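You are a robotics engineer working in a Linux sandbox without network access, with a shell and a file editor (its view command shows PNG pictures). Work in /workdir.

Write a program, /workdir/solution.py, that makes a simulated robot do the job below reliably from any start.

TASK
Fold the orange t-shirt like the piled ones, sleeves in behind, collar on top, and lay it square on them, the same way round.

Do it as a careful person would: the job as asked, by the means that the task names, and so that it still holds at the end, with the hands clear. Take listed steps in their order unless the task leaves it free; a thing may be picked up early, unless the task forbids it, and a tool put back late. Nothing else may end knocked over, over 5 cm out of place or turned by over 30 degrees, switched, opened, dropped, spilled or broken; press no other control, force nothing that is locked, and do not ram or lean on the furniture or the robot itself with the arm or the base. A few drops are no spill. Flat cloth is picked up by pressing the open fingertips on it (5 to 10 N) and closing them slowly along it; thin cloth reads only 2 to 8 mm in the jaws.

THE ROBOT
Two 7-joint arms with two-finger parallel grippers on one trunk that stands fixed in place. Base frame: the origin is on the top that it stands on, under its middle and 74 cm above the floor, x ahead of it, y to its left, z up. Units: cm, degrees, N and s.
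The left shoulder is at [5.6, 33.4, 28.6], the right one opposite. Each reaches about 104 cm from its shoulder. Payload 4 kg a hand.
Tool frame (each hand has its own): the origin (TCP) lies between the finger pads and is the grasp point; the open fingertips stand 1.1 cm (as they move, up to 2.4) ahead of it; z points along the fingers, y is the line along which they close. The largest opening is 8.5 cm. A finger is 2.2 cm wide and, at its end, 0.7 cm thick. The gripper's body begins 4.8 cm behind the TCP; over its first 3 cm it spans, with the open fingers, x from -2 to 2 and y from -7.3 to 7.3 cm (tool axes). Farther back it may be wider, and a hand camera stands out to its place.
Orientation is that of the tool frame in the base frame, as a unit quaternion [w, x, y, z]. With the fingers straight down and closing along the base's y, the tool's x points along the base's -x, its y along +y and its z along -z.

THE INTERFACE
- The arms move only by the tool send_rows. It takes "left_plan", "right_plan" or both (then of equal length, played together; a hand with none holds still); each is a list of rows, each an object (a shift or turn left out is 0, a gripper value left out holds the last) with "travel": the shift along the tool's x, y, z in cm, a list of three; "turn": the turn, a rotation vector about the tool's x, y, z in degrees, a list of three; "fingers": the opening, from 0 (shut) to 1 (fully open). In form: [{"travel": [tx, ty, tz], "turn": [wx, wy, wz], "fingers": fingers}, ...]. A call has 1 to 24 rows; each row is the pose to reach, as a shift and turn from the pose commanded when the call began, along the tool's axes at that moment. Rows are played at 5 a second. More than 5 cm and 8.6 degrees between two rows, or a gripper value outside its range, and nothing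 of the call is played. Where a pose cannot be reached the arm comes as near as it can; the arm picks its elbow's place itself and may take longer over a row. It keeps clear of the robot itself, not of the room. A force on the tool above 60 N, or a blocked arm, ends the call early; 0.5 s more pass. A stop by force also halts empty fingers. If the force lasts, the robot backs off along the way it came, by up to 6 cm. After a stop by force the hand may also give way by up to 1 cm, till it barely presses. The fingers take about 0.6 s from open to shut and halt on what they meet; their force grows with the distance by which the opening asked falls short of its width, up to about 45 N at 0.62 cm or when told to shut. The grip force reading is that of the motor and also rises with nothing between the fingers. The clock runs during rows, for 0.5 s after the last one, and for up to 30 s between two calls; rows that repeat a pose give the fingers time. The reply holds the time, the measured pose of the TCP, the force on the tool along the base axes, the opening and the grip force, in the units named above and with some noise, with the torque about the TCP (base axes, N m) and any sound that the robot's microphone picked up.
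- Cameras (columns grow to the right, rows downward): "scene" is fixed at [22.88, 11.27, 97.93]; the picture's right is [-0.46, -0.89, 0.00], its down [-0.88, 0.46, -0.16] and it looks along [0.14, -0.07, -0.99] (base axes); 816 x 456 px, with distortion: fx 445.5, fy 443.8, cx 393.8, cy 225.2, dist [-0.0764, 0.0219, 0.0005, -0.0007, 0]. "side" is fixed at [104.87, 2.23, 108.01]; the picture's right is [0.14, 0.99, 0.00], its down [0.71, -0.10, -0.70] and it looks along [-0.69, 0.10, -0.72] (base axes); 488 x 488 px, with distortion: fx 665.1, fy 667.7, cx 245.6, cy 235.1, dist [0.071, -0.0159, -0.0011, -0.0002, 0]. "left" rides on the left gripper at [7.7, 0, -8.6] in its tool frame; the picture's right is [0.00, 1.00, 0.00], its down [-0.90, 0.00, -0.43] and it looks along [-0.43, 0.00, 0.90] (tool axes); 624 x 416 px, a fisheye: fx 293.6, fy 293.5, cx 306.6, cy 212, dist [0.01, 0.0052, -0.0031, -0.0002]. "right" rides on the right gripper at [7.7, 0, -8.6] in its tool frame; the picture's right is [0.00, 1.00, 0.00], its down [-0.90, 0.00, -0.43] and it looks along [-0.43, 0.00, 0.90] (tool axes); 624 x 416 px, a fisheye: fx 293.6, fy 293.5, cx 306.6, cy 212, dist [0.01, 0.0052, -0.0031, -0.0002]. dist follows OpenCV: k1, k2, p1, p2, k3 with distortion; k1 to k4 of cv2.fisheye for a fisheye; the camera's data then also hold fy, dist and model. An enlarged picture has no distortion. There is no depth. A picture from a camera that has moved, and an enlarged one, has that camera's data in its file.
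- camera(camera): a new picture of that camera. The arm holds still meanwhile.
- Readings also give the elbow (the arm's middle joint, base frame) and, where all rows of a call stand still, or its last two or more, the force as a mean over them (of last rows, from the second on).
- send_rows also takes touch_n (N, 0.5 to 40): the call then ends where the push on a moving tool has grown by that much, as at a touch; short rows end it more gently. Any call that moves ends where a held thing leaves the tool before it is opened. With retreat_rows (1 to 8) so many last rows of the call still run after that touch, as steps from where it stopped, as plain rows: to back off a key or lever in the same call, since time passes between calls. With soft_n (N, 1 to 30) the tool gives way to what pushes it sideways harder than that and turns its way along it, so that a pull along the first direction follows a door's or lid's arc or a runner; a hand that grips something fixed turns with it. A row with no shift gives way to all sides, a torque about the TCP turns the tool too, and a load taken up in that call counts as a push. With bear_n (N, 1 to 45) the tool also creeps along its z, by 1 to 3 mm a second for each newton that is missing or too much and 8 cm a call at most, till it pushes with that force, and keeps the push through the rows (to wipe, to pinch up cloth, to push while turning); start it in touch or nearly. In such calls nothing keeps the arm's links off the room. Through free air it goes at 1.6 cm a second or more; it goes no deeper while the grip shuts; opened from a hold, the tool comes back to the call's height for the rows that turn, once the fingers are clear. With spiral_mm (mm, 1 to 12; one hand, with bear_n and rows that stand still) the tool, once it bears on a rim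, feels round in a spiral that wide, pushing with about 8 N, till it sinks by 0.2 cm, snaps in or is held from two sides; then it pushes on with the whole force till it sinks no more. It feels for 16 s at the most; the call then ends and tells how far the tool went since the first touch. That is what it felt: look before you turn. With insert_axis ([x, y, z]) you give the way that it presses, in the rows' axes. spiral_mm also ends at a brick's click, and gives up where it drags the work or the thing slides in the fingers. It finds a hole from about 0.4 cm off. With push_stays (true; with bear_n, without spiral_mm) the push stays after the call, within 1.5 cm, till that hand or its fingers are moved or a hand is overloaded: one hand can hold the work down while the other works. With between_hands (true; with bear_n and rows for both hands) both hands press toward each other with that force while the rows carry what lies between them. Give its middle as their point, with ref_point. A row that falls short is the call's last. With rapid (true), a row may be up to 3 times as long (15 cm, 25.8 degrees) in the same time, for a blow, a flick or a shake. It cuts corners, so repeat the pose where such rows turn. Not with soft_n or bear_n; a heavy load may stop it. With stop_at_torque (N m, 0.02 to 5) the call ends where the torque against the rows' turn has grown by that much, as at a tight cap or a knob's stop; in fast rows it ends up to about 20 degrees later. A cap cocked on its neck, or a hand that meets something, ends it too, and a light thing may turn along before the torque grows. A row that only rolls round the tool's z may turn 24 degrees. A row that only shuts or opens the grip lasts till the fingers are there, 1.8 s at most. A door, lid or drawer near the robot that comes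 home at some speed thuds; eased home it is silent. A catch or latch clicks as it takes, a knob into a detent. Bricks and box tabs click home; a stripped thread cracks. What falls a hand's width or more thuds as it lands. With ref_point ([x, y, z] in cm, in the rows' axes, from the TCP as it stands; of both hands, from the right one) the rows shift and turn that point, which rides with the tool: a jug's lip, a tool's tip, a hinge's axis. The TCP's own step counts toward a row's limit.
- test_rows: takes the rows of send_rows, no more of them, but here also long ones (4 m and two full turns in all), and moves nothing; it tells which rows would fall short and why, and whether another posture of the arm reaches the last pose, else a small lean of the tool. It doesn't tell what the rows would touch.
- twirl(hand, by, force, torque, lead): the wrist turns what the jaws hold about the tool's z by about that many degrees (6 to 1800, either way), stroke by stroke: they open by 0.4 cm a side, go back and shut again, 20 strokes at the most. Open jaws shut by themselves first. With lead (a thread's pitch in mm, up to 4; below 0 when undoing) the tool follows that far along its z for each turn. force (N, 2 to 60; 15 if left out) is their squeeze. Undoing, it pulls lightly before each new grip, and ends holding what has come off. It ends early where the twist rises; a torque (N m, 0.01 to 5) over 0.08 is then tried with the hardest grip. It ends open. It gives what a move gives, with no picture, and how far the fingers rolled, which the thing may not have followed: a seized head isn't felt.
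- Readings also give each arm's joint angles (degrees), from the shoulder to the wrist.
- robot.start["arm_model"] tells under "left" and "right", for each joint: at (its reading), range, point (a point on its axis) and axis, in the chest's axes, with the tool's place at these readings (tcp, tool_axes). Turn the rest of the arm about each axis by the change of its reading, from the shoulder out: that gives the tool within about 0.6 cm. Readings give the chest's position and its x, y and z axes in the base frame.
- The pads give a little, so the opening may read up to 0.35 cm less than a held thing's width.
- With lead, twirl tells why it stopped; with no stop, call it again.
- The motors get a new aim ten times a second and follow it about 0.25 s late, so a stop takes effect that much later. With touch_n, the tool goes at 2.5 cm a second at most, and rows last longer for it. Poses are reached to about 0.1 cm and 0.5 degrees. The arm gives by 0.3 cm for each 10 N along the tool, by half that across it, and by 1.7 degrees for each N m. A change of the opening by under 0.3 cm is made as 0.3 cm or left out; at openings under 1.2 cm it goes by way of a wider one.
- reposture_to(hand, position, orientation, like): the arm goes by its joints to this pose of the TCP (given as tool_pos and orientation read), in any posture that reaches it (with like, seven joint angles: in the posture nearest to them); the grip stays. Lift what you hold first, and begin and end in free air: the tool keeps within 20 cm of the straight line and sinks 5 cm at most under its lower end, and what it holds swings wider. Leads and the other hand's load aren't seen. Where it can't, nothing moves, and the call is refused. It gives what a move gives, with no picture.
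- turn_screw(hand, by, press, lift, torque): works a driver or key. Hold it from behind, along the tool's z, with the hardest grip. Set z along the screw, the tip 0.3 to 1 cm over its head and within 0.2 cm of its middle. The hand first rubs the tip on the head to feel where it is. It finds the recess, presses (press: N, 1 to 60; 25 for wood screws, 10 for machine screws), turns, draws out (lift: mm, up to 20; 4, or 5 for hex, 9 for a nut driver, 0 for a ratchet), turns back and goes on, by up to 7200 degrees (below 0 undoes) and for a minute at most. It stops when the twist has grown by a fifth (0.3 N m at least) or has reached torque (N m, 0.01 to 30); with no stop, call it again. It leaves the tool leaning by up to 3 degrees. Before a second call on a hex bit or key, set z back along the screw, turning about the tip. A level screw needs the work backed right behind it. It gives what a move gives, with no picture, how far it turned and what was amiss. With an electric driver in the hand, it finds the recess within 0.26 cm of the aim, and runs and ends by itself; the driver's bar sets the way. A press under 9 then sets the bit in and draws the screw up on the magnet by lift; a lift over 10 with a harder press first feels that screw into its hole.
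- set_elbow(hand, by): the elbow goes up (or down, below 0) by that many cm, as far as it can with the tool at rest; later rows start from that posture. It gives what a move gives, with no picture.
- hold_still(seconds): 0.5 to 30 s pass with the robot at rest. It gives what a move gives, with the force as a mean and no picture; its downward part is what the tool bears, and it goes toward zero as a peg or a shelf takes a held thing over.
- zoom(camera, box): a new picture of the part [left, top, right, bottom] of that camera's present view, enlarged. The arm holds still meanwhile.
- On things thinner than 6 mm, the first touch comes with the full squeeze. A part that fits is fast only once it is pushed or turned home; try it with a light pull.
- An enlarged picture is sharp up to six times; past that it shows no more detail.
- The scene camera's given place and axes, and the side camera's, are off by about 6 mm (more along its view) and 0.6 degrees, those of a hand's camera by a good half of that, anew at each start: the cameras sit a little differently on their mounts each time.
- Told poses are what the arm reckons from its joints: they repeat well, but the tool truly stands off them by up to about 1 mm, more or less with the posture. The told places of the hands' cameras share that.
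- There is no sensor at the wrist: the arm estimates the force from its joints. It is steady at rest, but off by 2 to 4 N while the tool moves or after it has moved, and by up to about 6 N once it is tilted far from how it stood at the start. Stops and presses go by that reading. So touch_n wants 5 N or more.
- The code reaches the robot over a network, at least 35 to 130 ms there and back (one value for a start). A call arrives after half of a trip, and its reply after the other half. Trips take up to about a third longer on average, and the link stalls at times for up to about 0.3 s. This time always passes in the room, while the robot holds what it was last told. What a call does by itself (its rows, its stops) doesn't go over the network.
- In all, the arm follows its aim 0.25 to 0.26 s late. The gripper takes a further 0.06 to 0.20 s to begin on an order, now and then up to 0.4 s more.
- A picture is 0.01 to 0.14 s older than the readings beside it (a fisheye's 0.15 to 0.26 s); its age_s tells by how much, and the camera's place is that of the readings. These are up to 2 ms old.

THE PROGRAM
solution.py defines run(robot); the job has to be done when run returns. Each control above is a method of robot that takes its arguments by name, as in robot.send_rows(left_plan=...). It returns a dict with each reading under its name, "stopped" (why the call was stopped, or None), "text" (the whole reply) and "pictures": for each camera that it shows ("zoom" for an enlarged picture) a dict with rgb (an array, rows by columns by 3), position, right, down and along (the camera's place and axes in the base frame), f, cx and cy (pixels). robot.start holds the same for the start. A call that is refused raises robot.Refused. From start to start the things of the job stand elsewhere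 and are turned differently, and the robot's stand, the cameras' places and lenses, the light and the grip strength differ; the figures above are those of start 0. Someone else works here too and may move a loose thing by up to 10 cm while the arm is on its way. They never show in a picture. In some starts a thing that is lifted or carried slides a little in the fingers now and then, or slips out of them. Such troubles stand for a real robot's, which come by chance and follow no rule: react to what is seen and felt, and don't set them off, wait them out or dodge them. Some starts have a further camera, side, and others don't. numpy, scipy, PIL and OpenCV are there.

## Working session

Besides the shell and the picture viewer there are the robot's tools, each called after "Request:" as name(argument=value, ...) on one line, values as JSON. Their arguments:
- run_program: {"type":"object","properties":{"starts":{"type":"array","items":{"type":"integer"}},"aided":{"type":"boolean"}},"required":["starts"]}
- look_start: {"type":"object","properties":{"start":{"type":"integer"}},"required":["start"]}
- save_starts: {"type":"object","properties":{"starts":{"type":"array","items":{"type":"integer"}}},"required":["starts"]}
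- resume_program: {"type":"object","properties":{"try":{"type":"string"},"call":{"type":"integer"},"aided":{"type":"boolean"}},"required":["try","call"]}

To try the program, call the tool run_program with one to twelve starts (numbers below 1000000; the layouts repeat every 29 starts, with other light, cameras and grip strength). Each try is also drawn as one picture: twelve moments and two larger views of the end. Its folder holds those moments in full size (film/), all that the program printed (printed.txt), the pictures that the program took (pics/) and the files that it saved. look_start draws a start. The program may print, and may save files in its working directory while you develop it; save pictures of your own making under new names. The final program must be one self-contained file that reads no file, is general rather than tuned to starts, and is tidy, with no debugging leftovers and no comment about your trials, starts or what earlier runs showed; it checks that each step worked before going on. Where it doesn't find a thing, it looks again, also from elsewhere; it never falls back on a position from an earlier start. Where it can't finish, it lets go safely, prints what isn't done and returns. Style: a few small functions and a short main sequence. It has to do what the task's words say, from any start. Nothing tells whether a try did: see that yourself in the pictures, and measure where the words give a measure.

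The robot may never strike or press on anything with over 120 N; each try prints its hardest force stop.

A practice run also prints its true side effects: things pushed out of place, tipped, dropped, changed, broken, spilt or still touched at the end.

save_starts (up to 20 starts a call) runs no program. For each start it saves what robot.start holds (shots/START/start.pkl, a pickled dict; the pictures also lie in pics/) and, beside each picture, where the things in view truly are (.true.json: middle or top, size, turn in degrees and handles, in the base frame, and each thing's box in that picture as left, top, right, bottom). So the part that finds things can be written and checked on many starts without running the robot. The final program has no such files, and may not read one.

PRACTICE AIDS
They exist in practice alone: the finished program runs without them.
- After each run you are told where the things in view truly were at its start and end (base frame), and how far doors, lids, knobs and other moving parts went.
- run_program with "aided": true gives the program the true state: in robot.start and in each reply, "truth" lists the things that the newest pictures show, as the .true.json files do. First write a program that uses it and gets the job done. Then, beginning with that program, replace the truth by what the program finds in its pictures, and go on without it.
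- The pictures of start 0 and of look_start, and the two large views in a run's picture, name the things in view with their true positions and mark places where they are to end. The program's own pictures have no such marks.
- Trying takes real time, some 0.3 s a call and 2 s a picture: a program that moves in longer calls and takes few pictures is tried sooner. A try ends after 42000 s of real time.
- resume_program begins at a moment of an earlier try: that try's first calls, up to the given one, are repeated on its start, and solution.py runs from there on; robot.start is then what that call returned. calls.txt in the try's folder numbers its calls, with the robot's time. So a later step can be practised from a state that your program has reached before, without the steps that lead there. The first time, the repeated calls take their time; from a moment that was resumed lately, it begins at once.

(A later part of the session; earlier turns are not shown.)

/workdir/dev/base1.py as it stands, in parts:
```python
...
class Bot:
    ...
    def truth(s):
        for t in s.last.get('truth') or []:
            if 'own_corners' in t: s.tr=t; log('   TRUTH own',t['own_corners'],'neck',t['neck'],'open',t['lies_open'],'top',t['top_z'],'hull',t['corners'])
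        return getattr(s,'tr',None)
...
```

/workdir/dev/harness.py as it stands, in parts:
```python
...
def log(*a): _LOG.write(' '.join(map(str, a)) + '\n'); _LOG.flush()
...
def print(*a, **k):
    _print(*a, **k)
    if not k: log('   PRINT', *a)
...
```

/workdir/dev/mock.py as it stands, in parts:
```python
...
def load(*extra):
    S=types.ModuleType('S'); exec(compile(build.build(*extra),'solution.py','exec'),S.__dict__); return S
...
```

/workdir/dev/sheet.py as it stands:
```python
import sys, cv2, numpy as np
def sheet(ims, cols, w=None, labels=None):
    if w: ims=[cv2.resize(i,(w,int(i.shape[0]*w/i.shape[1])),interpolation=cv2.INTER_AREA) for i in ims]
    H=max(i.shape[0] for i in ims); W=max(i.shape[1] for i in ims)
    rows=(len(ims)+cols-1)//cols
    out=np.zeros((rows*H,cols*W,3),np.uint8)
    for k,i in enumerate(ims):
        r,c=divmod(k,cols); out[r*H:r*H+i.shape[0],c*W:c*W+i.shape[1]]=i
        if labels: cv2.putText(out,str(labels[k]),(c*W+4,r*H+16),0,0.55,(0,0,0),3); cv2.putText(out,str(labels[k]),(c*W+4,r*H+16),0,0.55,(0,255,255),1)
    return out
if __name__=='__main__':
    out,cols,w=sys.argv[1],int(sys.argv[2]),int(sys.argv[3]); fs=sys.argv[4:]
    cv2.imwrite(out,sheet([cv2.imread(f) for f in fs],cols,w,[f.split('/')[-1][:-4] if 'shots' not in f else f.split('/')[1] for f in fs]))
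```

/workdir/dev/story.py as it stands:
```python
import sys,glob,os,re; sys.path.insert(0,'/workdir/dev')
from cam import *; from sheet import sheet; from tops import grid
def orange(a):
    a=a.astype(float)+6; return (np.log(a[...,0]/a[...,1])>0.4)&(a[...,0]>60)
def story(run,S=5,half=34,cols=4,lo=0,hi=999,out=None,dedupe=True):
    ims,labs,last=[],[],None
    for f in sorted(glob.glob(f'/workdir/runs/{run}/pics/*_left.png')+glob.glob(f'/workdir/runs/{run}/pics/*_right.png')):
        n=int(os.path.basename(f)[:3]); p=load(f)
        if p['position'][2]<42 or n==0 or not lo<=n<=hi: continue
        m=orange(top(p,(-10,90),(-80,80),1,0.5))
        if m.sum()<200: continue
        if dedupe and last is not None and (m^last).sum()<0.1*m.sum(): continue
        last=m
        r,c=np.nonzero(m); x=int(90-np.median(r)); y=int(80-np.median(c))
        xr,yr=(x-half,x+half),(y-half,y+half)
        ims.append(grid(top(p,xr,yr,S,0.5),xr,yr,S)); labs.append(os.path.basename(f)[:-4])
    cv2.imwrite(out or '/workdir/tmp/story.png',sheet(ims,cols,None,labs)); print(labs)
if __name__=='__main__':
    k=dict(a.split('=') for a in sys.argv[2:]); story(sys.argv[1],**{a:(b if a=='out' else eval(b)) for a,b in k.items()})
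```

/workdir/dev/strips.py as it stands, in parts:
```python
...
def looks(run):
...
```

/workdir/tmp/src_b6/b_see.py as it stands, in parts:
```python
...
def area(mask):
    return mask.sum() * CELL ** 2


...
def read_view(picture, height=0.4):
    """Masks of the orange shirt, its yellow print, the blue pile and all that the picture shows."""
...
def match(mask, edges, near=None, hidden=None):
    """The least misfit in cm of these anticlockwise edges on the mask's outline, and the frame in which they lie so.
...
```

```bash
cd /workdir; cat dev/harness.py; cat tmp/v.py; cat dev/strips.py; cat dev/brief.py
```

```text
import time as _time, sys as _sys
_LOG = open('log.txt', 'w'); _T0 = _time.time(); _N = [0]
def log(*a): _LOG.write(' '.join(map(str, a)) + '\n'); _LOG.flush()
def _r(v, n=1): return str(np.round(np.asarray(v, float), n).tolist()).replace(' ', '').replace('.0,', ',').replace('.0]', ']')
def _c(z): return '(%.1f,%.1f)' % (np.real(z), np.imag(z))
def _where():
    f = _sys._getframe(2); st = []
    while f:
        if f.f_globals is globals() and not f.f_code.co_name.startswith(('_', '<')) and f.f_code.co_name not in ('call', 'move', 'run', 'picture'): st.append(f.f_code.co_name)
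        f = f.f_back
    return '/'.join(st[::-1][-3:])
class _Out(BaseException): pass
_call = Rig.call
def _logged(self, control, **k):
    if _time.time() - _T0 > WALL and not self.holding: raise _Out()
    r = _call(self, control, **k); _N[0] += 1
    head = '%d t%.1f w%d %s %s' % (_N[0], self.state['time_s'], _time.time() - _T0, _where(), k.get('camera', ''))
    if control == 'camera':
        for t in r.get('truth') or []:
            if 'own_corners' in t: head += ' TRUTH own %s neck %s open %s top %s' % (_r(t['own_corners']), _r(t['neck']), t['lies_open'], t['top_z'])
    else:
        for h in HANDS:
            if h + '_plan' in k or k.get('hand') == h: head += ' | %s %s F%s w%s ff%.0f q%s' % (h[0], _r(self.pose(h)), _r(r[h + '_force'], 0), r[h + '_grip_width'], r[h + '_finger_force'], _r(r[h + '_joint angles'], 0))
        odd = [l for l in r['text'].split('\n') if l and not l.startswith(('left_', 'right_', 'chest', 'time', 'truth')) and 'joints allow' not in l]
        if r['stopped'] or odd: head += ' !! %s %s' % (str(r['stopped'])[:110].replace('the force on the tool changed by as much as was asked; the commanded pose now', 'TOUCH'), str(odd)[:200] if not r['stopped'] else '')
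    log(head); return r
Rig.call = _logged
def _spy(name, after):
    f = globals()[name]
    def _g(*a, **k):
        r = f(*a, **k); after(r, *a, **k); return r
    globals()[name] = _g
def _shots(r, rig, *a, **k):
    for c in ('scene', 'side'):
        if c in rig.robot.start['pictures']: rig.call('camera', camera=c)
_spy('carry', _shots)
_spy('match', lambda r, m, e, *a, **k: log('   match n%d %.2f at %s %.0f area %d' % (sum(map(len, e)), r[0], _c(r[1].origin), bearing(r[1].ahead), area(m))))
_spy('folding_sites', lambda r, *a: log('   folding min %.1f' % r[1].min()))
_spy('plan_piling', lambda r, *a: 'folding_sites' in _where() or log('   piling %.1f' % r[0]))
_spy('ready_to_fold', lambda r, sc, v, f, n: log('   ready', r, n, area(v.printed), sleeves_aside(sc, v.shirt, f), '%.1f' % tucking_cost(sc, f)))
_spy('choose_site', lambda r, *a: log('   site %.1f %s %.0f' % (r[0], _c(r[1].origin), bearing(r[1].ahead))))
_spy('find_pile', lambda r, *a: log('   pile', r[1], '%s %.1f %.1f x %.1f' % (_c(r[0].frame.origin), bearing(r[0].frame.ahead), r[0].length, r[0].width)))
_spy('flaws_of', lambda r, *a: log('   flaws', {k.split()[1]: round(float(x), 2) for k, x in r.items()}))
_spy('box_round', lambda r, *a: log('   box %s %.1f %.1f x %.1f' % (_c(r.frame.origin), bearing(r.frame.ahead), r.length, r.width)))
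_pile_up = pile_up
WAISTS = []
def pile_up(rig, *a):
    v = WAISTS.pop(0) if WAISTS else {}; old = {k: globals()[k] for k in v}; globals().update(v); log('   WAIST', v)
    try: _pile_up(rig, *a)
    finally: globals().update(old)
    _shots(None, rig); log('   ALL', rig.call('camera', camera='scene').get('truth'))
_print = print
def print(*a, **k):
    _print(*a, **k)
    if not k: log('   PRINT', *a)
_run = run
def run(robot):
    v = VARIANTS.get((*robot.start['left_tool_pos'], *robot.start['right_tool_pos']), {}); globals().update(v); log(v)
    try: _run(robot)
    except _Out: print('wall')
    except Exception:
        import traceback; log(traceback.format_exc()); print('EXC')
WALL = 6000
VARIANTS = {}
import sys; sys.path.insert(0,'/workdir/dev'); from variants import write
write({int(a):{} for a in sys.argv[2:]},int(sys.argv[1]))
"""flat, one side, strip, result, all in the frame of the strip / pile."""
import sys,glob,re,os; sys.path.insert(0,'/workdir/dev')
from fin import *
def looks(run):
    L=open(f'/workdir/runs/{run}/log.txt').read().split('\n'); F=sorted(glob.glob(f'/workdir/runs/{run}/pics/*.png')); F=[f for f in F if not os.path.basename(f).startswith('000') and re.search('left|right',f)]
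    out=[];k=0
    for l in L:
        m=re.match(r'\d+ t\S+ w\d+ (\S+) (left|right)( TRUTH|$)',l)
        if m: out.append([m.group(1),F[k],None]); k+=1
        m=re.match(r'   match n\d+ \S+ at \((\S+),(\S+)\) (\S+)',l)
        if m and out: out[-1][2]=complex(float(m[1]),float(m[2])),heading(float(m[3]))
    return out
def grid(im,S,hx,hy,ys):
    for y in ys: cv2.line(im,(round(S*(hy-y)),0),(round(S*(hy-y)),im.shape[0]),(255,120,0),1)
    return im
def rect2(p,o,a,z,S,hx,hy):
    g=hx-(np.arange(int(2*hx*S))+.5)/S; h=hy-(np.arange(int(2*hy*S))+.5)/S; W=o+a*(g[:,None]+1j*h[None]); uv=project(p,np.dstack([W.real,W.imag,np.full(W.shape,z)])).astype(np.float32)
    return cv2.remap(p['rgb'],uv[...,0],uv[...,1],cv2.INTER_CUBIC)[...,::-1].copy()
if __name__=='__main__':
    rows=[]; S=6.5
    for run in sys.argv[1:]:
        ims=[]; K=looks(run); T=[k for k in K if re.match('tuck_sides|fold_and_pile',k[0]) and k[2]][-3:]
        for (w,f,fr),hy in zip(T,(27,27,14)): ims.append(grid(rect2(load(f),fr[0]-20.5*fr[1],fr[1],.6,S,24,hy),S,24,hy,(9.45,-9.45)))
        M=[k for k in K if 'misplace' in k[0] or 'inspect' in k[0]]
        if M: o,a=pile_of(run); ims.append(cv2.resize(boxes(rect(load(M[-1][1]),o,a,5.5)),(int(48*S),)*2))
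        if ims: im=np.hstack(ims); cv2.putText(im,run,(2,12),0,.45,(0,0,0),1); rows.append(im)
    W=max(i.shape[1] for i in rows); cv2.imwrite('/workdir/tmp/a.png',np.vstack([np.pad(i,((0,4),(0,W-i.shape[1]),(0,0))) for i in rows]))
"""One line per operation of a run."""
import sys,re
for run in sys.argv[1:]:
    print('==',run); out=[]; ms=[]
    for l in open(f'/workdir/runs/{run}/log.txt'):
        l=l.rstrip(); m=re.match(r'(\d+) t(\S+) w\d+ (\S+)',l)
        if m:
            H=re.findall(r'\| (l|r) \[([^]]*)\] F\[[^]]*\] w(\S+) ff(\d+)',l); f=lambda p:','.join('%.0f'%float(a) for a in p.split(',')[:3])
            if 'press_and' in m[3] and 'TOUCH' not in l: out.append('\n%s t%.0f [%s] %s %s'%(m[1],float(m[2]),' '.join(ms),m[3].split('/')[0],' '.join('%s(%s)%s'%(h,f(p),w) for h,p,w,_ in H))); ms=[]
            elif 'stretch' in m[3] and len(H)==2: out.append('taut%.0f'%abs(complex(*map(float,H[0][1].split(',')[:2]))-complex(*map(float,H[1][1].split(',')[:2]))))
            elif 'let_go' in m[3]: out.append('->'+' '.join('%s(%s)'%(h,f(p).rsplit(',',1)[0]) for h,p,w,_ in H))
            if '!!' in l and 'TOUCH' not in l and "None ['stops so far" not in l: out.append('\n    %s %s !!%s\n'%(m[1],m[3],l.split('!!')[1][:170]))
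        elif l.startswith('   match'): ms.append(l.split()[2])
        elif l.startswith('   ready'): ms.append('R'+l.split()[1][0]+l.split()[4][0])
        elif l.startswith(('   PRINT','   flaws','   box','Trace','  File')): out.append('<'+l.strip().replace('PRINT ','').replace("'",'')+'>')
    print(' '.join(out))
```

```bash
cd /workdir; grep -n "spread\|site\|match" runs/018_start7/log.txt | sed -n 1,45p | cut -c1-260; ls runs/018_start7/pics | sed -n 1,60p | tr '\n' ' '; cat tmp/t12.py
```

```text
12:   match n11 1.96 at (28.1,38.9) 91 area 361
13:   match n4 1.72 at (28.3,38.9) 91 area 361
14:   match n10 1.27 at (41.1,20.2) 105 area 361
15:   match n10 1.15 at (21.5,-0.2) 167 area 361
16:   site 4.9 (30.0,-22.5) -90
17:   site 4.3 (32.5,-20.0) -80
33:   site 13.0 (20.0,5.0) 160
34:   site 31.5 (45.0,17.5) 40
53:   match n11 1.29 at (41.1,23.6) 69 area 1123
54:   match n4 0.55 at (41.0,23.6) 69 area 1123
55:   match n10 1.24 at (39.2,-14.6) -57 area 1123
56:   match n10 1.28 at (27.5,16.6) 99 area 1123
57:   site 35.2 (23.4,-14.9) -100
58:   site 35.4 (22.0,-15.7) -110
59:42 t88.0 w1177 spread/pinch/travel  | l [14,-12,12,51.2,-2.2,-3.5] F[2,-0,2] w2.96 ff0 q[65,30,-18,102,8,47,-138] | r [40.2,-14.5,11.9,151.9,-0.2,-0.3] F[1,0,1] w3.0 ff0 q[11,25,-23,111,14,47,110]
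60:43 t88.0 w1179 spread/pinch/check_unmoved left TRUTH own [[39.6,-20.2,1],[52.8,8,0.9],[28.5,29.4,0.3],[14.2,-13.8,1.5]] neck [27.1,5.9,0.6] open 0.74 top 2.6
61:44 t88.0 w1181 spread/pinch/check_unmoved right TRUTH own [[39.6,-20.2,1],[52.8,8,0.9],[28.5,29.4,0.3],[14.2,-13.8,1.5]] neck [27.1,5.9,0.6] open 0.74 top 2.6
62:45 t89.5 w1189 lay_flat/spread/pinch  | l [13.7,-12,2.1,51.1,-2.7,-3.1] F[0,-0,1] w2.96 ff0 q[68,40,-14,106,11,32,-139] | r [40.2,-14.4,2,151.5,0.2,-0.3] F[0,-0,0] w3.0 ff0 q[16,37,-17,116,22,30,102]
63:46 t91.2 w1219 spread/pinch/press_and_close  | l [13.7,-12,0.4,51.6,-2.7,-3.1] F[0,1,4] w3.0 ff0 q[69,42,-13,107,11,30,-139] !! stopped in row 1 (left hand): TOUCH li 
64:47 t93.0 w1260 spread/pinch/press_and_close  | r [40.2,-14.3,0.2,151.5,0.3,-0.2] F[-0,-0,2] w3.0 ff0 q[17,39,-16,117,23,27,101] !! stopped in row 1 (right hand): TOUCH l 
65:48 t95.0 w1326 spread/pinch/press_and_close  | l [13.3,-11.5,0.5,51.7,-2.5,-3.3] F[1,-1,4] w0.47 ff39 q[70,41,-12,108,10,29,-140] | r [40.7,-13.3,0.3,151.5,0.4,-0.3] F[0,-2,2] w0.32 ff9 q[18,39,-16,115,23,28,100]
66:49 t99.4 w1451 spread/hang/carry  | l [26.6,22.5,45.4,-24.7,1.9,1] F[0,-1,0] w0.44 ff39 q[50,-11,15,85,5,106,-10] | r [31.6,-2.3,45.5,75.5,9.5,1.2] F[0,-1,-0] w0.29 ff8 q[39,9,-21,67,11,99,18]
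67:50 t103.8 w1559 spread/hang/carry  | l [44.5,25,43,-135,19,-10.7] F[-1,3,3] w0.44 ff39 q[57,-9,44,90,-0,76,123] | r [17.3,29.9,43,-35,-0.2,35] F[1,-1,0] w0.25 ff7 q[65,20,-16,66,-2,60,-113]
68:51 t103.8 w1563 lay_flat/spread/hang scene TRUTH own [[16.8,31.2,39.5],[18.3,35.9,18.3],[37.8,24.3,1],[45.5,26.4,42.9]] neck [37,19.3,24.1] open 0.18 top 44.8
69:52 t103.8 w1566 lay_flat/spread/hang side TRUTH own [[16.8,31.2,39.5],[18.2,35.5,18.2],[37.8,24.6,1.1],[45.5,26.4,42.9]] neck [37.2,19.3,24] open 0.18 top 44.8
70:53 t108.5 w1683 lay_flat/spread/carry  | l [37.1,-17.5,1.3,-135.2,-11.1,-19.3] F[-2,0,2] w0.4 ff38 q[50,51,6,86,-39,44,118] | r [9.7,-12.3,1,-35.2,-10.9,-18.8] F[1,0,0] w0.25 ff7 q[65,37,-10,129,1,36,-110]
71:54 t108.5 w1686 do_job/lay_flat/spread scene TRUTH own [[10.2,-8.8,0.4],[14.4,11.2,0.8],[38.7,19.8,0.5],[38.1,-16.2,0.6]] neck [35.3,-2.7,0.2] open 0.66 top 5.0
72:55 t108.5 w1690 do_job/lay_flat/spread side TRUTH own [[10.2,-8.8,0.4],[14.4,11.2,0.9],[38.7,19.8,0.5],[38.1,-16.2,0.6]] neck [35.3,-2.7,0.2] open 0.66 top 5.0
73:56 t110.4 w1727 spread/let_go/glide  | l [36.4,-21.3,13,-134.9,-11.1,-19.2] F[-0,0,-0] w2.53 ff0 q[55,44,10,75,-33,59,104] | r [9,-16.3,12.9,-35.3,-10.7,-18.5] F[1,0,-0] w2.56 ff0 q[61,14,-12,130,-2,57,-107]
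77:   match n11 1.31 at (34.6,21.1) 71 area 1011
78:   match n4 0.82 at (32.8,21.9) 75 area 1011
79:   match n10 0.97 at (42.1,-10.0) -26 area 1011
80:   match n10 1.15 at (7.5,-11.1) -174 area 1011
81:   site 4.5 (32.5,-10.0) -90
82:   site 5.7 (32.5,-20.0) -80
98:   site 12.8 (20.0,5.0) 160
99:   site 31.8 (40.0,-7.5) -60
119:   match n11 1.35 at (22.0,-19.8) -115 area 1122
120:   match n4 0.52 at (9.6,12.4) 158 area 1122
121:   match n10 1.26 at (17.9,-5.8) -143 area 1122
122:   match n10 1.23 at (28.3,19.5) 97 area 1122
123:   site 23.4 (23.4,-14.9) -100
124:   site 62.1 (22.0,-15.7) -110
125:94 t188.8 w2803 spread/pinch/travel  | l [46.4,12.1,12,77.1,-0.1,0.3] F[1,-0,2] w3.0 ff0 q[27,30,-1,99,1,52,-105] | r [40.4,-14.1,12,77.2,-0.3,-1.1] F[0,-1,-1] w2.96 ff0 q[14,26,-21,109,13,48,36]
126:95 t188.8 w2805 spread/pinch/check_unmoved left TRUTH own [[52.5,9.9,2.3],[42.1,-17.7,-0.1],[9.4,-15.3,1],[29,28.6,0.1]] neck [23.5,3.6,0.2] open 0.74 top 3.0
000_left.json 000_left.png 000_right.json 000_right.png 000_scene.json 000_scene.png 000_side.json 000_side.png 005_left.json 005_left.png 006_right.json 006_right.png 008_left.json 008_left.png 011_left.json 011_left.png 013_right.json 013_right.png 021_scene.json 021_scene.png 022_side.json 022_side.png 024_scene.json 024_scene.png 025_side.json 025_side.png 029_right.json 029_right.png 031_left.json 031_left.png 032_right.json 032_right.png 040_scene.json 040_scene.png 041_side.json 041_side.png 046_scene.json 046_scene.png 047_side.json 047_side.png 051_left.json 051_left.png 054_left.json 054_left.png 055_right.json 055_right.png 064_scene.json 064_scene.png 065_side.json 065_side.png 067_scene.json 067_scene.png 068_side.json 068_side.png 073_right.json 073_right.png 076_left.json 076_left.png 083_scene.json 083_scene.png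 import sys,glob; sys.path.insert(0,'/workdir/dev')
import cv2; from sheet import sheet
ims=[];labs=[]
for a in sys.argv[2:]:
    if ':' in a: run,a=a.split(':')
    f=glob.glob(f'/workdir/runs/{run}/pics/{int(a):03d}_*.png')[0]; im=cv2.imread(f); h,w=im.shape[:2]; im=im[:,(w-h)//2:(w+h)//2] if 'scene' not in f else im[:,180:636]
    ims.append(cv2.resize(im,(330,330),interpolation=cv2.INTER_AREA)); labs.append(run[-2:]+' '+f.split('/')[-1][:-4])
cv2.imwrite('/workdir/tmp/a.png',sheet(ims,int(sys.argv[1]),None,labs))
```

```bash
cd /workdir; cat dev/stories.py dev/fin.py; ls dev tmp | head -150 | tr '\n' ' '
```

```text
import sys; sys.path.insert(0,'/workdir/dev')
from story import *
k=dict(S=2.7,half=34,cols=8,lo=9); out='/workdir/tmp/a.png'; ims=[]
for a in sys.argv[1:]:
    if a.startswith('out='): out=a[4:]
    elif '=' in a: k[a.split('=')[0]]=eval(a.split('=')[1])
for r in sys.argv[1:]:
    if '=' not in r: story(r,**k,out='/workdir/tmp/s.png'); ims.append(cv2.imread('/workdir/tmp/s.png'))
W=max(i.shape[1] for i in ims); cv2.imwrite(out,np.vstack([np.pad(i,((0,6),(0,W-i.shape[1]),(0,0))) for i in ims]))
import sys,glob,os,re,json; sys.path.insert(0,'/workdir/dev')
from cam import *; from sheet import sheet
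heading=lambda d:np.exp(1j*np.radians(d))
def pile_of(run):
    i=int(run.split('start')[1])%29; b=[t for t in json.load(open(f'/workdir/shots/{i}/pics/000_scene.true.json'))['things'] if 'blue' in t['name']][0]
    return complex(*b['centre'][:2]),heading(b['yaw']+90)
def rect(p,o,a,z,S=11,half=17):
    g=(half-(np.arange(2*half*S)+.5)/S); W=o+a*(g[:,None]+1j*g[None]); uv=project(p,np.dstack([W.real,W.imag,np.full(W.shape,z)])).astype(np.float32)
    return cv2.remap(p['rgb'],uv[...,0],uv[...,1],cv2.INTER_CUBIC)[...,::-1].copy()
def boxes(im,S=11,half=17):
    for m,c in ((0,(255,120,0)),(2.5,(0,0,0))): cv2.rectangle(im,(round(S*(half-9.45-m)),round(S*(half-11.45-m))),(round(S*(half+9.45+m)),round(S*(half+11.45+m))),c,1)
    return im
def crop(p,c,r=20,N=374):
    u=project(p,np.array([c]))[0]; d=np.linalg.norm(np.array(c)-p['position']); k=r/d*p['f']; M=np.float32([[N/2/k,0,N/2-u[0]*N/2/k],[0,N/2/k,N/2-u[1]*N/2/k]]); return cv2.warpAffine(p['rgb'],M,(N,N),flags=cv2.INTER_CUBIC)[...,::-1].copy()
if __name__=='__main__':
    ims=[];labs=[]
    for run in sys.argv[1:]:
        o,a=pile_of(run); F=[f for f in sorted(glob.glob(f'/workdir/runs/{run}/pics/*.png'))]; last=lambda pat,k=1:load([f for f in F if re.search(pat,f)][-k])
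        ims+=[boxes(rect(last('left|right'),o,a,5.5)),crop(last('side',3),[o.real+10*a.real,o.imag+10*a.imag,16],24),crop(last('side',2),[o.real,o.imag,6]),crop(last('side'),[o.real,o.imag,6])]; labs+=[run,'','','']
    cv2.imwrite('/workdir/tmp/a.png',sheet(ims,4,None,labs))
dev: base0.py base1.py bench.py brief.py build.py cam.py cloth.py e1.py e2.py e3.py e4.py edit.py fin.py harness.py ideal.py ids.py ik.py jit.py kin.py lg.py mock.py mock0.py mock1.py q.py replay.py rows.py sheet.py stories.py story.py strips.py tops.py variants.py world.py  tmp: a.png b.png b1.py b2.py b3.py b4.py bg.sh built.py c1.py c2.py c3.py c4.py d_job_A.py e.py film0.pkl film1.pkl film10.pkl film11.pkl film12.pkl film13.pkl film14.pkl film15.pkl film16.pkl film17.pkl film18.pkl film19.pkl film2.pkl film20.pkl film21.pkl film22.pkl film23.pkl film24.pkl film25.pkl film26.pkl film27.pkl film28.pkl film3.pkl film4.pkl film5.pkl film6.pkl film7.pkl film8.pkl film9.pkl heap.pkl heap_B10h19_0.pkl heap_B10h19_1.pkl heap_B10h19_2.pkl heap_B10h19_3.pkl heap_B13_1.pkl heap_B13_3.pkl heap_B14h20kindgridMUS04MUT09_1.pkl heap_B14h20kindgridMUS04MUT09_3.pkl heap_B22_0.pkl heap_B22_2.pkl heap_B7_0.pkl heap_B7_2.pkl heap_B8h255kindgrid_0.pkl heap_B8h255kindgrid_2.pkl ik2.py log.txt m0.txt m1.py m1.txt m2.py m2.txt m3.py m4.py m5.py m6.py mock0.png mock1.png mock10.png mock11.png mock12.png mock16.png mock17.png mock2.png mock20.png mock21.png mock24.png mock25.png mock26.png mock3.png mock4.png mock5.png mock6.png mock7.png mock9.png mock_all.txt n1.py n2.py pinches.pkl rows_013_start10.pkl rows_013_start12.pkl rows_013_start20.pkl rows_013_start24.pkl rows_013_start5.pkl rows_013_start9.pkl rows_014_start12.pkl rows_014_start13.pkl rows_014_start18.pkl rows_014_start25.pkl rows_014_start3.pkl rows_014_start6.pkl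 s.png s10.png s12.png s13.png s18.png s20.png s24.png s25.png s3.png s5.png 
```

```bash
cd /workdir; python3 dev/brief.py 018_start15 018_start21 2>&1 | cut -c1-260; grep -n "match\|site\|folding\|ready\|pile " runs/018_start15/log.txt | cut -c1-200 | head -70
```

```text
== 018_start15

13 t36 [1.96 1.72 1.27 1.18] draw_out r(23,-2,0)0.43 ->r(30,-50) 
30 t65 [] open_out l(32,-12,1)0.33 r(29,-50,0)0.59 taut43 ->l(16,-9) r(9,-50) 
    43 spread/pinch/travel !! None ['left hand out of reach, approached as far as the arm can: row 11 (row 11: the arm would meet the other arm; short by 4.2 cm and 7.0 degrees)']
 <Setback: a hand did not get to its place> 
57 t121 [1.29 0.59 1.23 1.25 1.30 0.58 1.22 1.24] spread l(10,-50,1)0.73 r(36,-52,0)0.26 
    58 spread/hang/carry !! None ["left hand out of reach, approached as far as the arm can: row 3 (row 3: the arm would meet the robot's body; short by 1.2 cm and 1.0 degrees)"]
 
    60 spread/hang/carry !! None ["left hand out of reach, approached as far as the arm can: row 1 (row 1: the arm would meet the robot's body; short by 4.0 cm and 4.0 degrees)"]
 <Setback: a hand was held up> ->l(10,-46) r(37,-46) 
    63 look_for_shirt/look_at/travel !! None ['left hand out of reach, approached as far as the arm can: row 2 (row 2: the arm would meet the other arm; short by 2.7 cm and 5.0 degrees)', 'the right upper arm 
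 <Setback: a hand did not get to its place> 
    64 look_for_shirt/look_at/travel !! None ['the right upper arm leant on something, up to 24 N']
 
76 t162 [1.30 0.39 1.21 1.28] spread l(44,-27,0)0.23 r(35,-52,0)0.33 ->l(24,-1) r(50,-6) 
93 t197 [0.76 0.50 0.71 0.96 RFT] spread l(23,-6,0)0.43 r(49,-11,0)0.23 ->l(49,-35) r(25,-44) 
114 t244 [0.66 0.45 0.78 0.84 RTT 0.66] tuck l(17,-5,0)0.43 r(28,-39,0)0.26 ->l(15,-5) r(26,-39) 
130 t269 [0.67] tuck l(32,0,4)0.0 r(44,-33,0)0.2 <Setback: the fingers caught too little cloth> ->l(32,0) r(44,-32) 
140 t288 [0.80] tuck l(32,-1,4)0.0 r(44,-32,0)0.49 <Setback: the fingers caught too little cloth> ->l(32,-1) r(44,-32) 
150 t307 [1.07] tuck l(32,-2,4)0.0 r(44,-32,0)0.53 <Setback: the fingers caught too little cloth> ->l(32,-2) r(44,-32) <Setback: the shirt is out of shape> 
161 t331 [1.45 1.50 1.21 1.14 1.02] draw_out r(34,-37,0)0.53 ->r(30,-50) 
177 t358 [] open_out l(30,-13,1)0.26 r(31,-53,0)0.43 taut48 ->l(17,-4) r(9,-50) 
193 t388 [1.65 1.25 0.74 0.98] draw_out r(19,-7,0)0.4 <wall>
== 018_start21

13 t37 [1.97 1.72 1.30 1.17] draw_out r(23,-23,1)0.44 ->r(28,-52) 
30 t68 [] open_out l(27,-13,0)0.2 r(27,-52,0)0.48 taut47 ->l(15,-7) r(6,-52) 
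49 t103 [1.54 1.18 0.64 0.91] spread l(35,-34,1)0.4 r(14,-48,1)0.4 ->l(18,-43) r(43,-47) 
65 t138 [1.48 0.83 1.20 1.15] draw_out r(28,-9,0)0.4 ->r(27,-53) 
81 t167 [] open_out l(33,-12,0)0.4 r(26,-52,0)0.4 taut46 ->l(14,-7) r(7,-52) 
98 t200 [1.37 1.18 0.67 0.71] draw_out r(16,-6,0)0.44 ->r(27,-52) 
114 t227 [] open_out l(26,-17,1)0.28 r(27,-52,0)0.44 taut48 <Setback: the shirt has slipped from the fingers> ->r(33,-24) 
132 t259 [2.01 1.80 1.65 1.69] draw_out r(22,-23,1)0.48 ->r(27,-52) 
149 t289 [] open_out l(32,-34,1)0.4 r(25,-51,0)0.48 taut23 ->l(11,-25) r(8,-46) <wall>
8:   pile True (30.2,12.3) 148.5 21.6 x 18.2
9:   folding min 22.5
12:   match n11 1.96 at (-0.4,3.4) 140 area 356
13:   match n4 1.72 at (-0.6,2.9) 141 area 356
14:   match n10 1.27 at (22.2,1.1) 155 area 356
15:   match n10 1.18 at (26.1,-27.2) -139 area 356
16:   site 10.7 (25.0,-45.0) -80
17:   site 3.1 (30.0,-50.0) -100
33:   site 12.8 (15.0,-27.5) 170
34:   site 29.4 (47.5,-22.5) 0
53:   match n11 1.29 at (32.5,-10.5) 77 area 1117
54:   match n4 0.59 at (33.5,-10.6) 75 area 1117
55:   match n10 1.23 at (39.2,-48.8) -39 area 1117
56:   match n10 1.25 at (43.0,-28.5) 13 area 1117
57:   site 105.3 (32.5,0.5) 90
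58:   site 156.2 (35.0,-4.5) 90
68:   match n11 1.30 at (32.7,-10.9) 77 area 1119
69:   match n4 0.58 at (33.2,-10.9) 75 area 1119
70:   match n10 1.22 at (39.4,-49.0) -37 area 1119
71:   match n10 1.24 at (45.5,-31.5) -1 area 1119
72:   site 107.0 (32.5,0.5) 90
73:   site 156.2 (35.0,-4.5) 90
96:   match n11 1.30 at (31.9,-10.6) 77 area 1109
97:   match n4 0.39 at (2.5,-27.6) 163 area 1109
98:   match n10 1.21 at (35.7,-49.5) -51 area 1109
99:   match n10 1.28 at (31.1,-53.6) -89 area 1109
100:   site 71.0 (36.6,-7.6) 80
101:   site 93.6 (34.1,-37.4) -80
119:   match n11 0.76 at (28.9,-47.1) -101 area 1411
120:   match n4 0.50 at (29.2,-46.5) -101 area 1411
121:   match n10 0.71 at (27.2,-47.9) -103 area 1411
122:   match n10 0.96 at (33.9,-48.2) -87 area 1411
124:   ready False 1 48.1875 True 2.7
125:   site 49.7 (35.5,-35.7) -70
126:   site 77.6 (34.1,-37.4) -80
146:   match n11 0.66 at (23.5,1.9) 109 area 1386
147:   match n4 0.45 at (23.5,1.4) 109 area 1386
148:   match n10 0.78 at (24.6,3.0) 105 area 1386
149:   match n10 0.84 at (17.6,-0.1) 123 area 1386
151:   ready True 2 48.125 True 11.0
154:   match n11 0.66 at (23.2,1.8) 109 area 1371
171:   match n11 0.67 at (22.4,1.7) 109 area 1031
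183:   match n11 0.80 at (22.5,1.6) 110 area 1022
195:   match n11 1.07 at (22.1,1.3) 111 area 1000
207:   match n11 1.45 at (19.3,-0.7) 120 area 956
211:   match n11 1.50 at (30.5,-40.5) -88 area 960
212:   match n4 1.21 at (62.6,-9.3) 27 area 960
213:   match n10 1.14 at (40.1,1.6) 72 area 960
214:   match n10 1.02 at (18.1,0.1) 117 area 960
215:   site 14.7 (25.0,-45.0) -80
216:   site 3.4 (30.0,-50.0) -100
232:   site 12.8 (15.0,-27.5) 170
233:   site 26.8 (47.5,-22.5) 0
252:   match n11 1.65 at (8.2,-6.7) 118 area 809
253:   match n4 1.25 at (-3.6,-38.8) -157 area 809
254:   match n10 0.74 at (37.1,-25.5) 11 area 809
255:   match n10 0.98 at (35.5,-36.2) -31 area 809
256:   site 10.2 (25.0,-45.0) -80
257:   site 10.1 (30.0,-50.0) -100
```

```bash
cd /workdir; cat dev/ideal.py; cat tmp/n1.py; cat dev/story.py | head -50
```

```text
"""Plans the usual sequence on every layout with ideal cloth shapes, and draws it."""
import sys,pickle,json,time; sys.path.insert(0,'/workdir/dev'); sys.path.insert(0,'/workdir/tmp')
import mock,cam,numpy as np,cv2
from n1 import S,scene,px,base,OUT,STAND
from sheet import sheet
from multiprocessing import Pool
F=S.Frame; H=S.heading
def ring(f): return S.outline(S.read_view(cam.load('/workdir/runs/'+f)).shirt)[::3]
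def mask(r): m=np.zeros(S.MAP.shape,np.uint8); cv2.fillPoly(m,[px(r)],1); return m>0
HEAP=F(31.3+1.7j,S.unit(35.2+10.8j-31.3-1.7j)).local(ring('017_start0/pics/011_left.png'))
TRAIL=F(32.5-47.5j,H(-100)).local(ring('017_start15/pics/029_right.png'))
O=F(17.5+7.5j,H(160)); OPEN=O.local(ring('017_start16/pics/050_left.png')); SK=O.local(6+14.5j),H(151-160)
def job(i):
    sc=scene(i); tr=json.load(open(f'/workdir/shots/{i}/pics/000_scene.true.json'))['things'][0]; W=[]; notes=[]; ims=[]; st={}
    def pinch(rig,s,ways,shirt,*a,**k):
        im=base(sc); im[shirt]=(150,180,255); W.append(ways)
        for h,w in ways.items():
            if w[0,2]<9:
                col=(0,0,255) if h=='left' else (0,140,0); cv2.polylines(im,[px(S.place_of(w))],False,col,2); cv2.circle(im,px(S.place_of(w[0])),6,col,-1); cv2.circle(im,px(S.place_of(w[min(4,len(w)-1)])),8,col,2)
        ims.append(im); notes.append('%.0f/%.0f e%.0f'%(st['c'],sum(S.posture(h,w)[0].sum() for h,w in ways.items()),min(S.lookup(sc.edge,S.place_of(w[0])) for w in ways.values() if w[0,2]<9)))
    S.pinch=pinch; S.hang=S.carry=S.let_go=lambda *a,**k:None; S.stretch=lambda r,s,w:w; ch=S.cheapest
    def ch2(r):
        r=ch(r)
        if sys._getframe(1).f_code.co_name not in ('best_pair',): st['c']=r[0]; st['r']=r
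        return r
    S.cheapest=ch2
    def show(r): cv2.polylines(ims[-1],[px(r)],True,(0,0,0),1); return mask(r)
    c=sc.heap; m=mask(F(c,S.unit(complex(*tr['own_corners'][3][:2])-c)).world(HEAP)); t=time.process_time()
    trail=S.draw_out(None,sc,m,S.broad_corner(sc,m),50); m=show(trail.world(TRAIL))
    S.look_for_shirt=lambda *a:S.View(m,m,m,m); place,held=S.open_out(None,sc,trail); site=st['r'][1]
    same=site.local(held[0]).imag>0; f=(lambda z:z) if same else np.conj; m=show(site.world(f(OPEN))); sk=F(site.world(f(SK[0])),site.ahead*f(SK[1])); notes[-1]+=' same' if same else ' mirror'
    for n,turn in enumerate((False,True)):
        S.spread(None,sc,m,sk,S.BY_HEM,turn); site=st['r'][1]; sk=F(site.world(-38),-site.ahead); m=show(sk.world(OUT)); notes[-1]+=' f%.0f/%.0f l%.0f'%(S.folding_cost(sc,sk),sc.folding[1].min(),S.lying_cost(sc,F(np.array([[sk.origin]]),np.array([[sk.ahead]])))[0])
    S.cheapest=ch; notes[0]='%d %s cpu%.0f'%(i,notes[0],time.process_time()-t)
    return [im[40:360,100:600][::-1,::-1].copy() for im in ims],notes
if __name__=='__main__':
    ids=[int(a) for a in sys.argv[1:]]
    with Pool(2,maxtasksperchild=1) as p: R=p.map(job,ids,1)
    cv2.imwrite('/workdir/tmp/a.png',sheet([a for r in R for a in r[0]],8,240,[a for r in R for a in r[1]]))
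import sys,pickle,json; sys.path.insert(0,'/workdir/dev')
import mock,numpy as np,cv2
from mock import STAND
from sheet import sheet
from multiprocessing import Pool
S=mock.load(); T=pickle.load(open('/workdir/tmp/tables.pkl','rb'))
def scene(i):
    tr=json.load(open(f'/workdir/shots/{i}/pics/000_scene.true.json'))['things']; b=[t for t in tr if 'blue' in t['name']][0]
    S.find_table=lambda p:T[STAND[i]]; sc=S.Scene([]); sc.place_pile(S.Box(S.Frame(complex(*b['centre'][:2]),S.heading(b['yaw']+90)),21.7,17.8)); sc.heap=complex(*tr[0]['centre'][:2]); return sc
def px(z): return np.rint(S.xy(np.asarray(z)-S.MAP_CORNER)[...,::-1]*4).astype(np.int32)
OUT=np.array([5.35j,-4.2+14j,-12.7+24.3j,-18.6+20.3j,-17.4+15.3j,-41.5+15.3j]); OUT=np.r_[OUT,np.conj(OUT[::-1]),-1.7]
def base(sc):
    im=np.where((sc.edge>0)[...,None],np.uint8([170,200,220]),np.uint8([120,120,120])); im[sc.clear<0]=(170,100,50); im=im.copy()
    p=sc.pile.frame; cv2.line(im,px(p.origin),px(p.world(10)),(255,255,255),2); cv2.circle(im,px(sc.heap),40,(0,100,255),1); return im
def fin(im): return im[:400,80:700][::-1,::-1].copy()
def job(i):
    sc=scene(i); im=base(sc); F,c=sc.folding
    for k,col in zip(np.argsort(c)[:3],((0,0,255),(0,160,0),(255,0,255))):
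        f=S.Frame(F.origin[k,0],F.ahead[k,0]); cv2.polylines(im,[px(f.world(OUT))],True,col,2)
    return fin(im),'%d %s'%(i,np.sort(c)[:3].round())
if __name__=='__main__':
    ids=[int(a) for a in sys.argv[1:]]
    with Pool(2) as p: R=p.map(job,ids)
    cv2.imwrite('/workdir/tmp/a.png',sheet([r[0] for r in R],4,440,[r[1] for r in R]))
import sys,glob,os,re; sys.path.insert(0,'/workdir/dev')
from cam import *; from sheet import sheet; from tops import grid
def orange(a):
    a=a.astype(float)+6; return (np.log(a[...,0]/a[...,1])>0.4)&(a[...,0]>60)
def story(run,S=5,half=34,cols=4,lo=0,hi=999,out=None,dedupe=True):
    ims,labs,last=[],[],None
    for f in sorted(glob.glob(f'/workdir/runs/{run}/pics/*_left.png')+glob.glob(f'/workdir/runs/{run}/pics/*_right.png')):
        n=int(os.path.basename(f)[:3]); p=load(f)
        if p['position'][2]<42 or n==0 or not lo<=n<=hi: continue
        m=orange(top(p,(-10,90),(-80,80),1,0.5))
        if m.sum()<200: continue
        if dedupe and last is not None and (m^last).sum()<0.1*m.sum(): continue
        last=m
        r,c=np.nonzero(m); x=int(90-np.median(r)); y=int(80-np.median(c))
        xr,yr=(x-half,x+half),(y-half,y+half)
        ims.append(grid(top(p,xr,yr,S,0.5),xr,yr,S)); labs.append(os.path.basename(f)[:-4])
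    cv2.imwrite(out or '/workdir/tmp/story.png',sheet(ims,cols,None,labs)); print(labs)
if __name__=='__main__':
    k=dict(a.split('=') for a in sys.argv[2:]); story(sys.argv[1],**{a:(b if a=='out' else eval(b)) for a,b in k.items()})
```

```bash
cd /workdir; cat > tmp/k1.py <<'EOF'
"""Collect all looks of lay_flat with truth."""
import sys,glob,re,os,pickle,ast; sys.path.insert(0,'/workdir/dev')
import mock,cam,numpy as np
S=mock.load(); out=[]
for d in sorted(glob.glob('/workdir/runs/01[0-9]_start*')):
    run=os.path.basename(d)
    if not os.path.exists(d+'/log.txt'): continue
    L=open(d+'/log.txt').read().split('\n'); F=[f for f in sorted(glob.glob(d+'/pics/*.png')) if not os.path.basename(f).startswith('000') and re.search('left|right',os.path.basename(f))]
    k=0; last=None; op=None; hands=None
    for n,l in enumerate(L):
        m=re.match(r'\d+ t\S+ w\d+ (\S+) (left|right)( TRUTH own (\S+) neck (\S+)|$)',l)
        if m:
            if k<len(F): last=dict(run=run,f=F[k],where=m[1],own=ast.literal_eval(m[4]) if m[4] else None,neck=ast.literal_eval(m[5]) if m[5] else None,op=op,hands=hands)
            k+=1
        m=re.match(r'\d+ t\S+ w\d+ (\S+)/let_go',l)
        if m: op=m[1].split('/')[-1]; hands=[complex(*map(float,p.split(',')[:2])) for p in re.findall(r'\| [lr] \[([^]]*)\]',l)]
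        if l.startswith('   match') and last and 'lay_flat' in last['where']+L[n-1] or l.startswith('   match') and last and 'look_for_shirt' in last['where'] and n+3<len(L) and all(x.startswith('   match') for x in L[n:n+3]):
            if last['own']: out.append(last)
            last=None
print(len(out))
for o in out:
    v=S.read_view(cam.load(o['f'])); o['shirt']=np.packbits(v.shirt); o['printed']=S.area(v.printed)
pickle.dump(out,open('/workdir/tmp/looks.pkl','wb'))
import collections; print(collections.Counter((o['run'][:3],o['op']) for o in out))
EOF
python3 tmp/k1.py
```

```text
185
Counter({('015', 'open_out'): 15, ('017', 'put_down'): 15, ('018', 'spread'): 12, ('014', 'spread'): 11, ('016', 'spread'): 11, ('018', 'open_out'): 11, ('013', 'open_out'): 10, ('015', 'spread'): 10, ('017', 'spread'): 10, ('014', 'open_out'): 9, ('013', 'spread'): 7, ('016', 'open_out'): 7, ('017', 'open_out'): 7, ('013', None): 6, ('014', None): 6, ('015', None): 6, ('016', None): 6, ('017', None): 6, ('018', None): 6, ('013', 'put_down'): 4, ('014', 'put_down'): 4, ('015', 'put_down'): 3, ('018', 'recovering'): 3})
```

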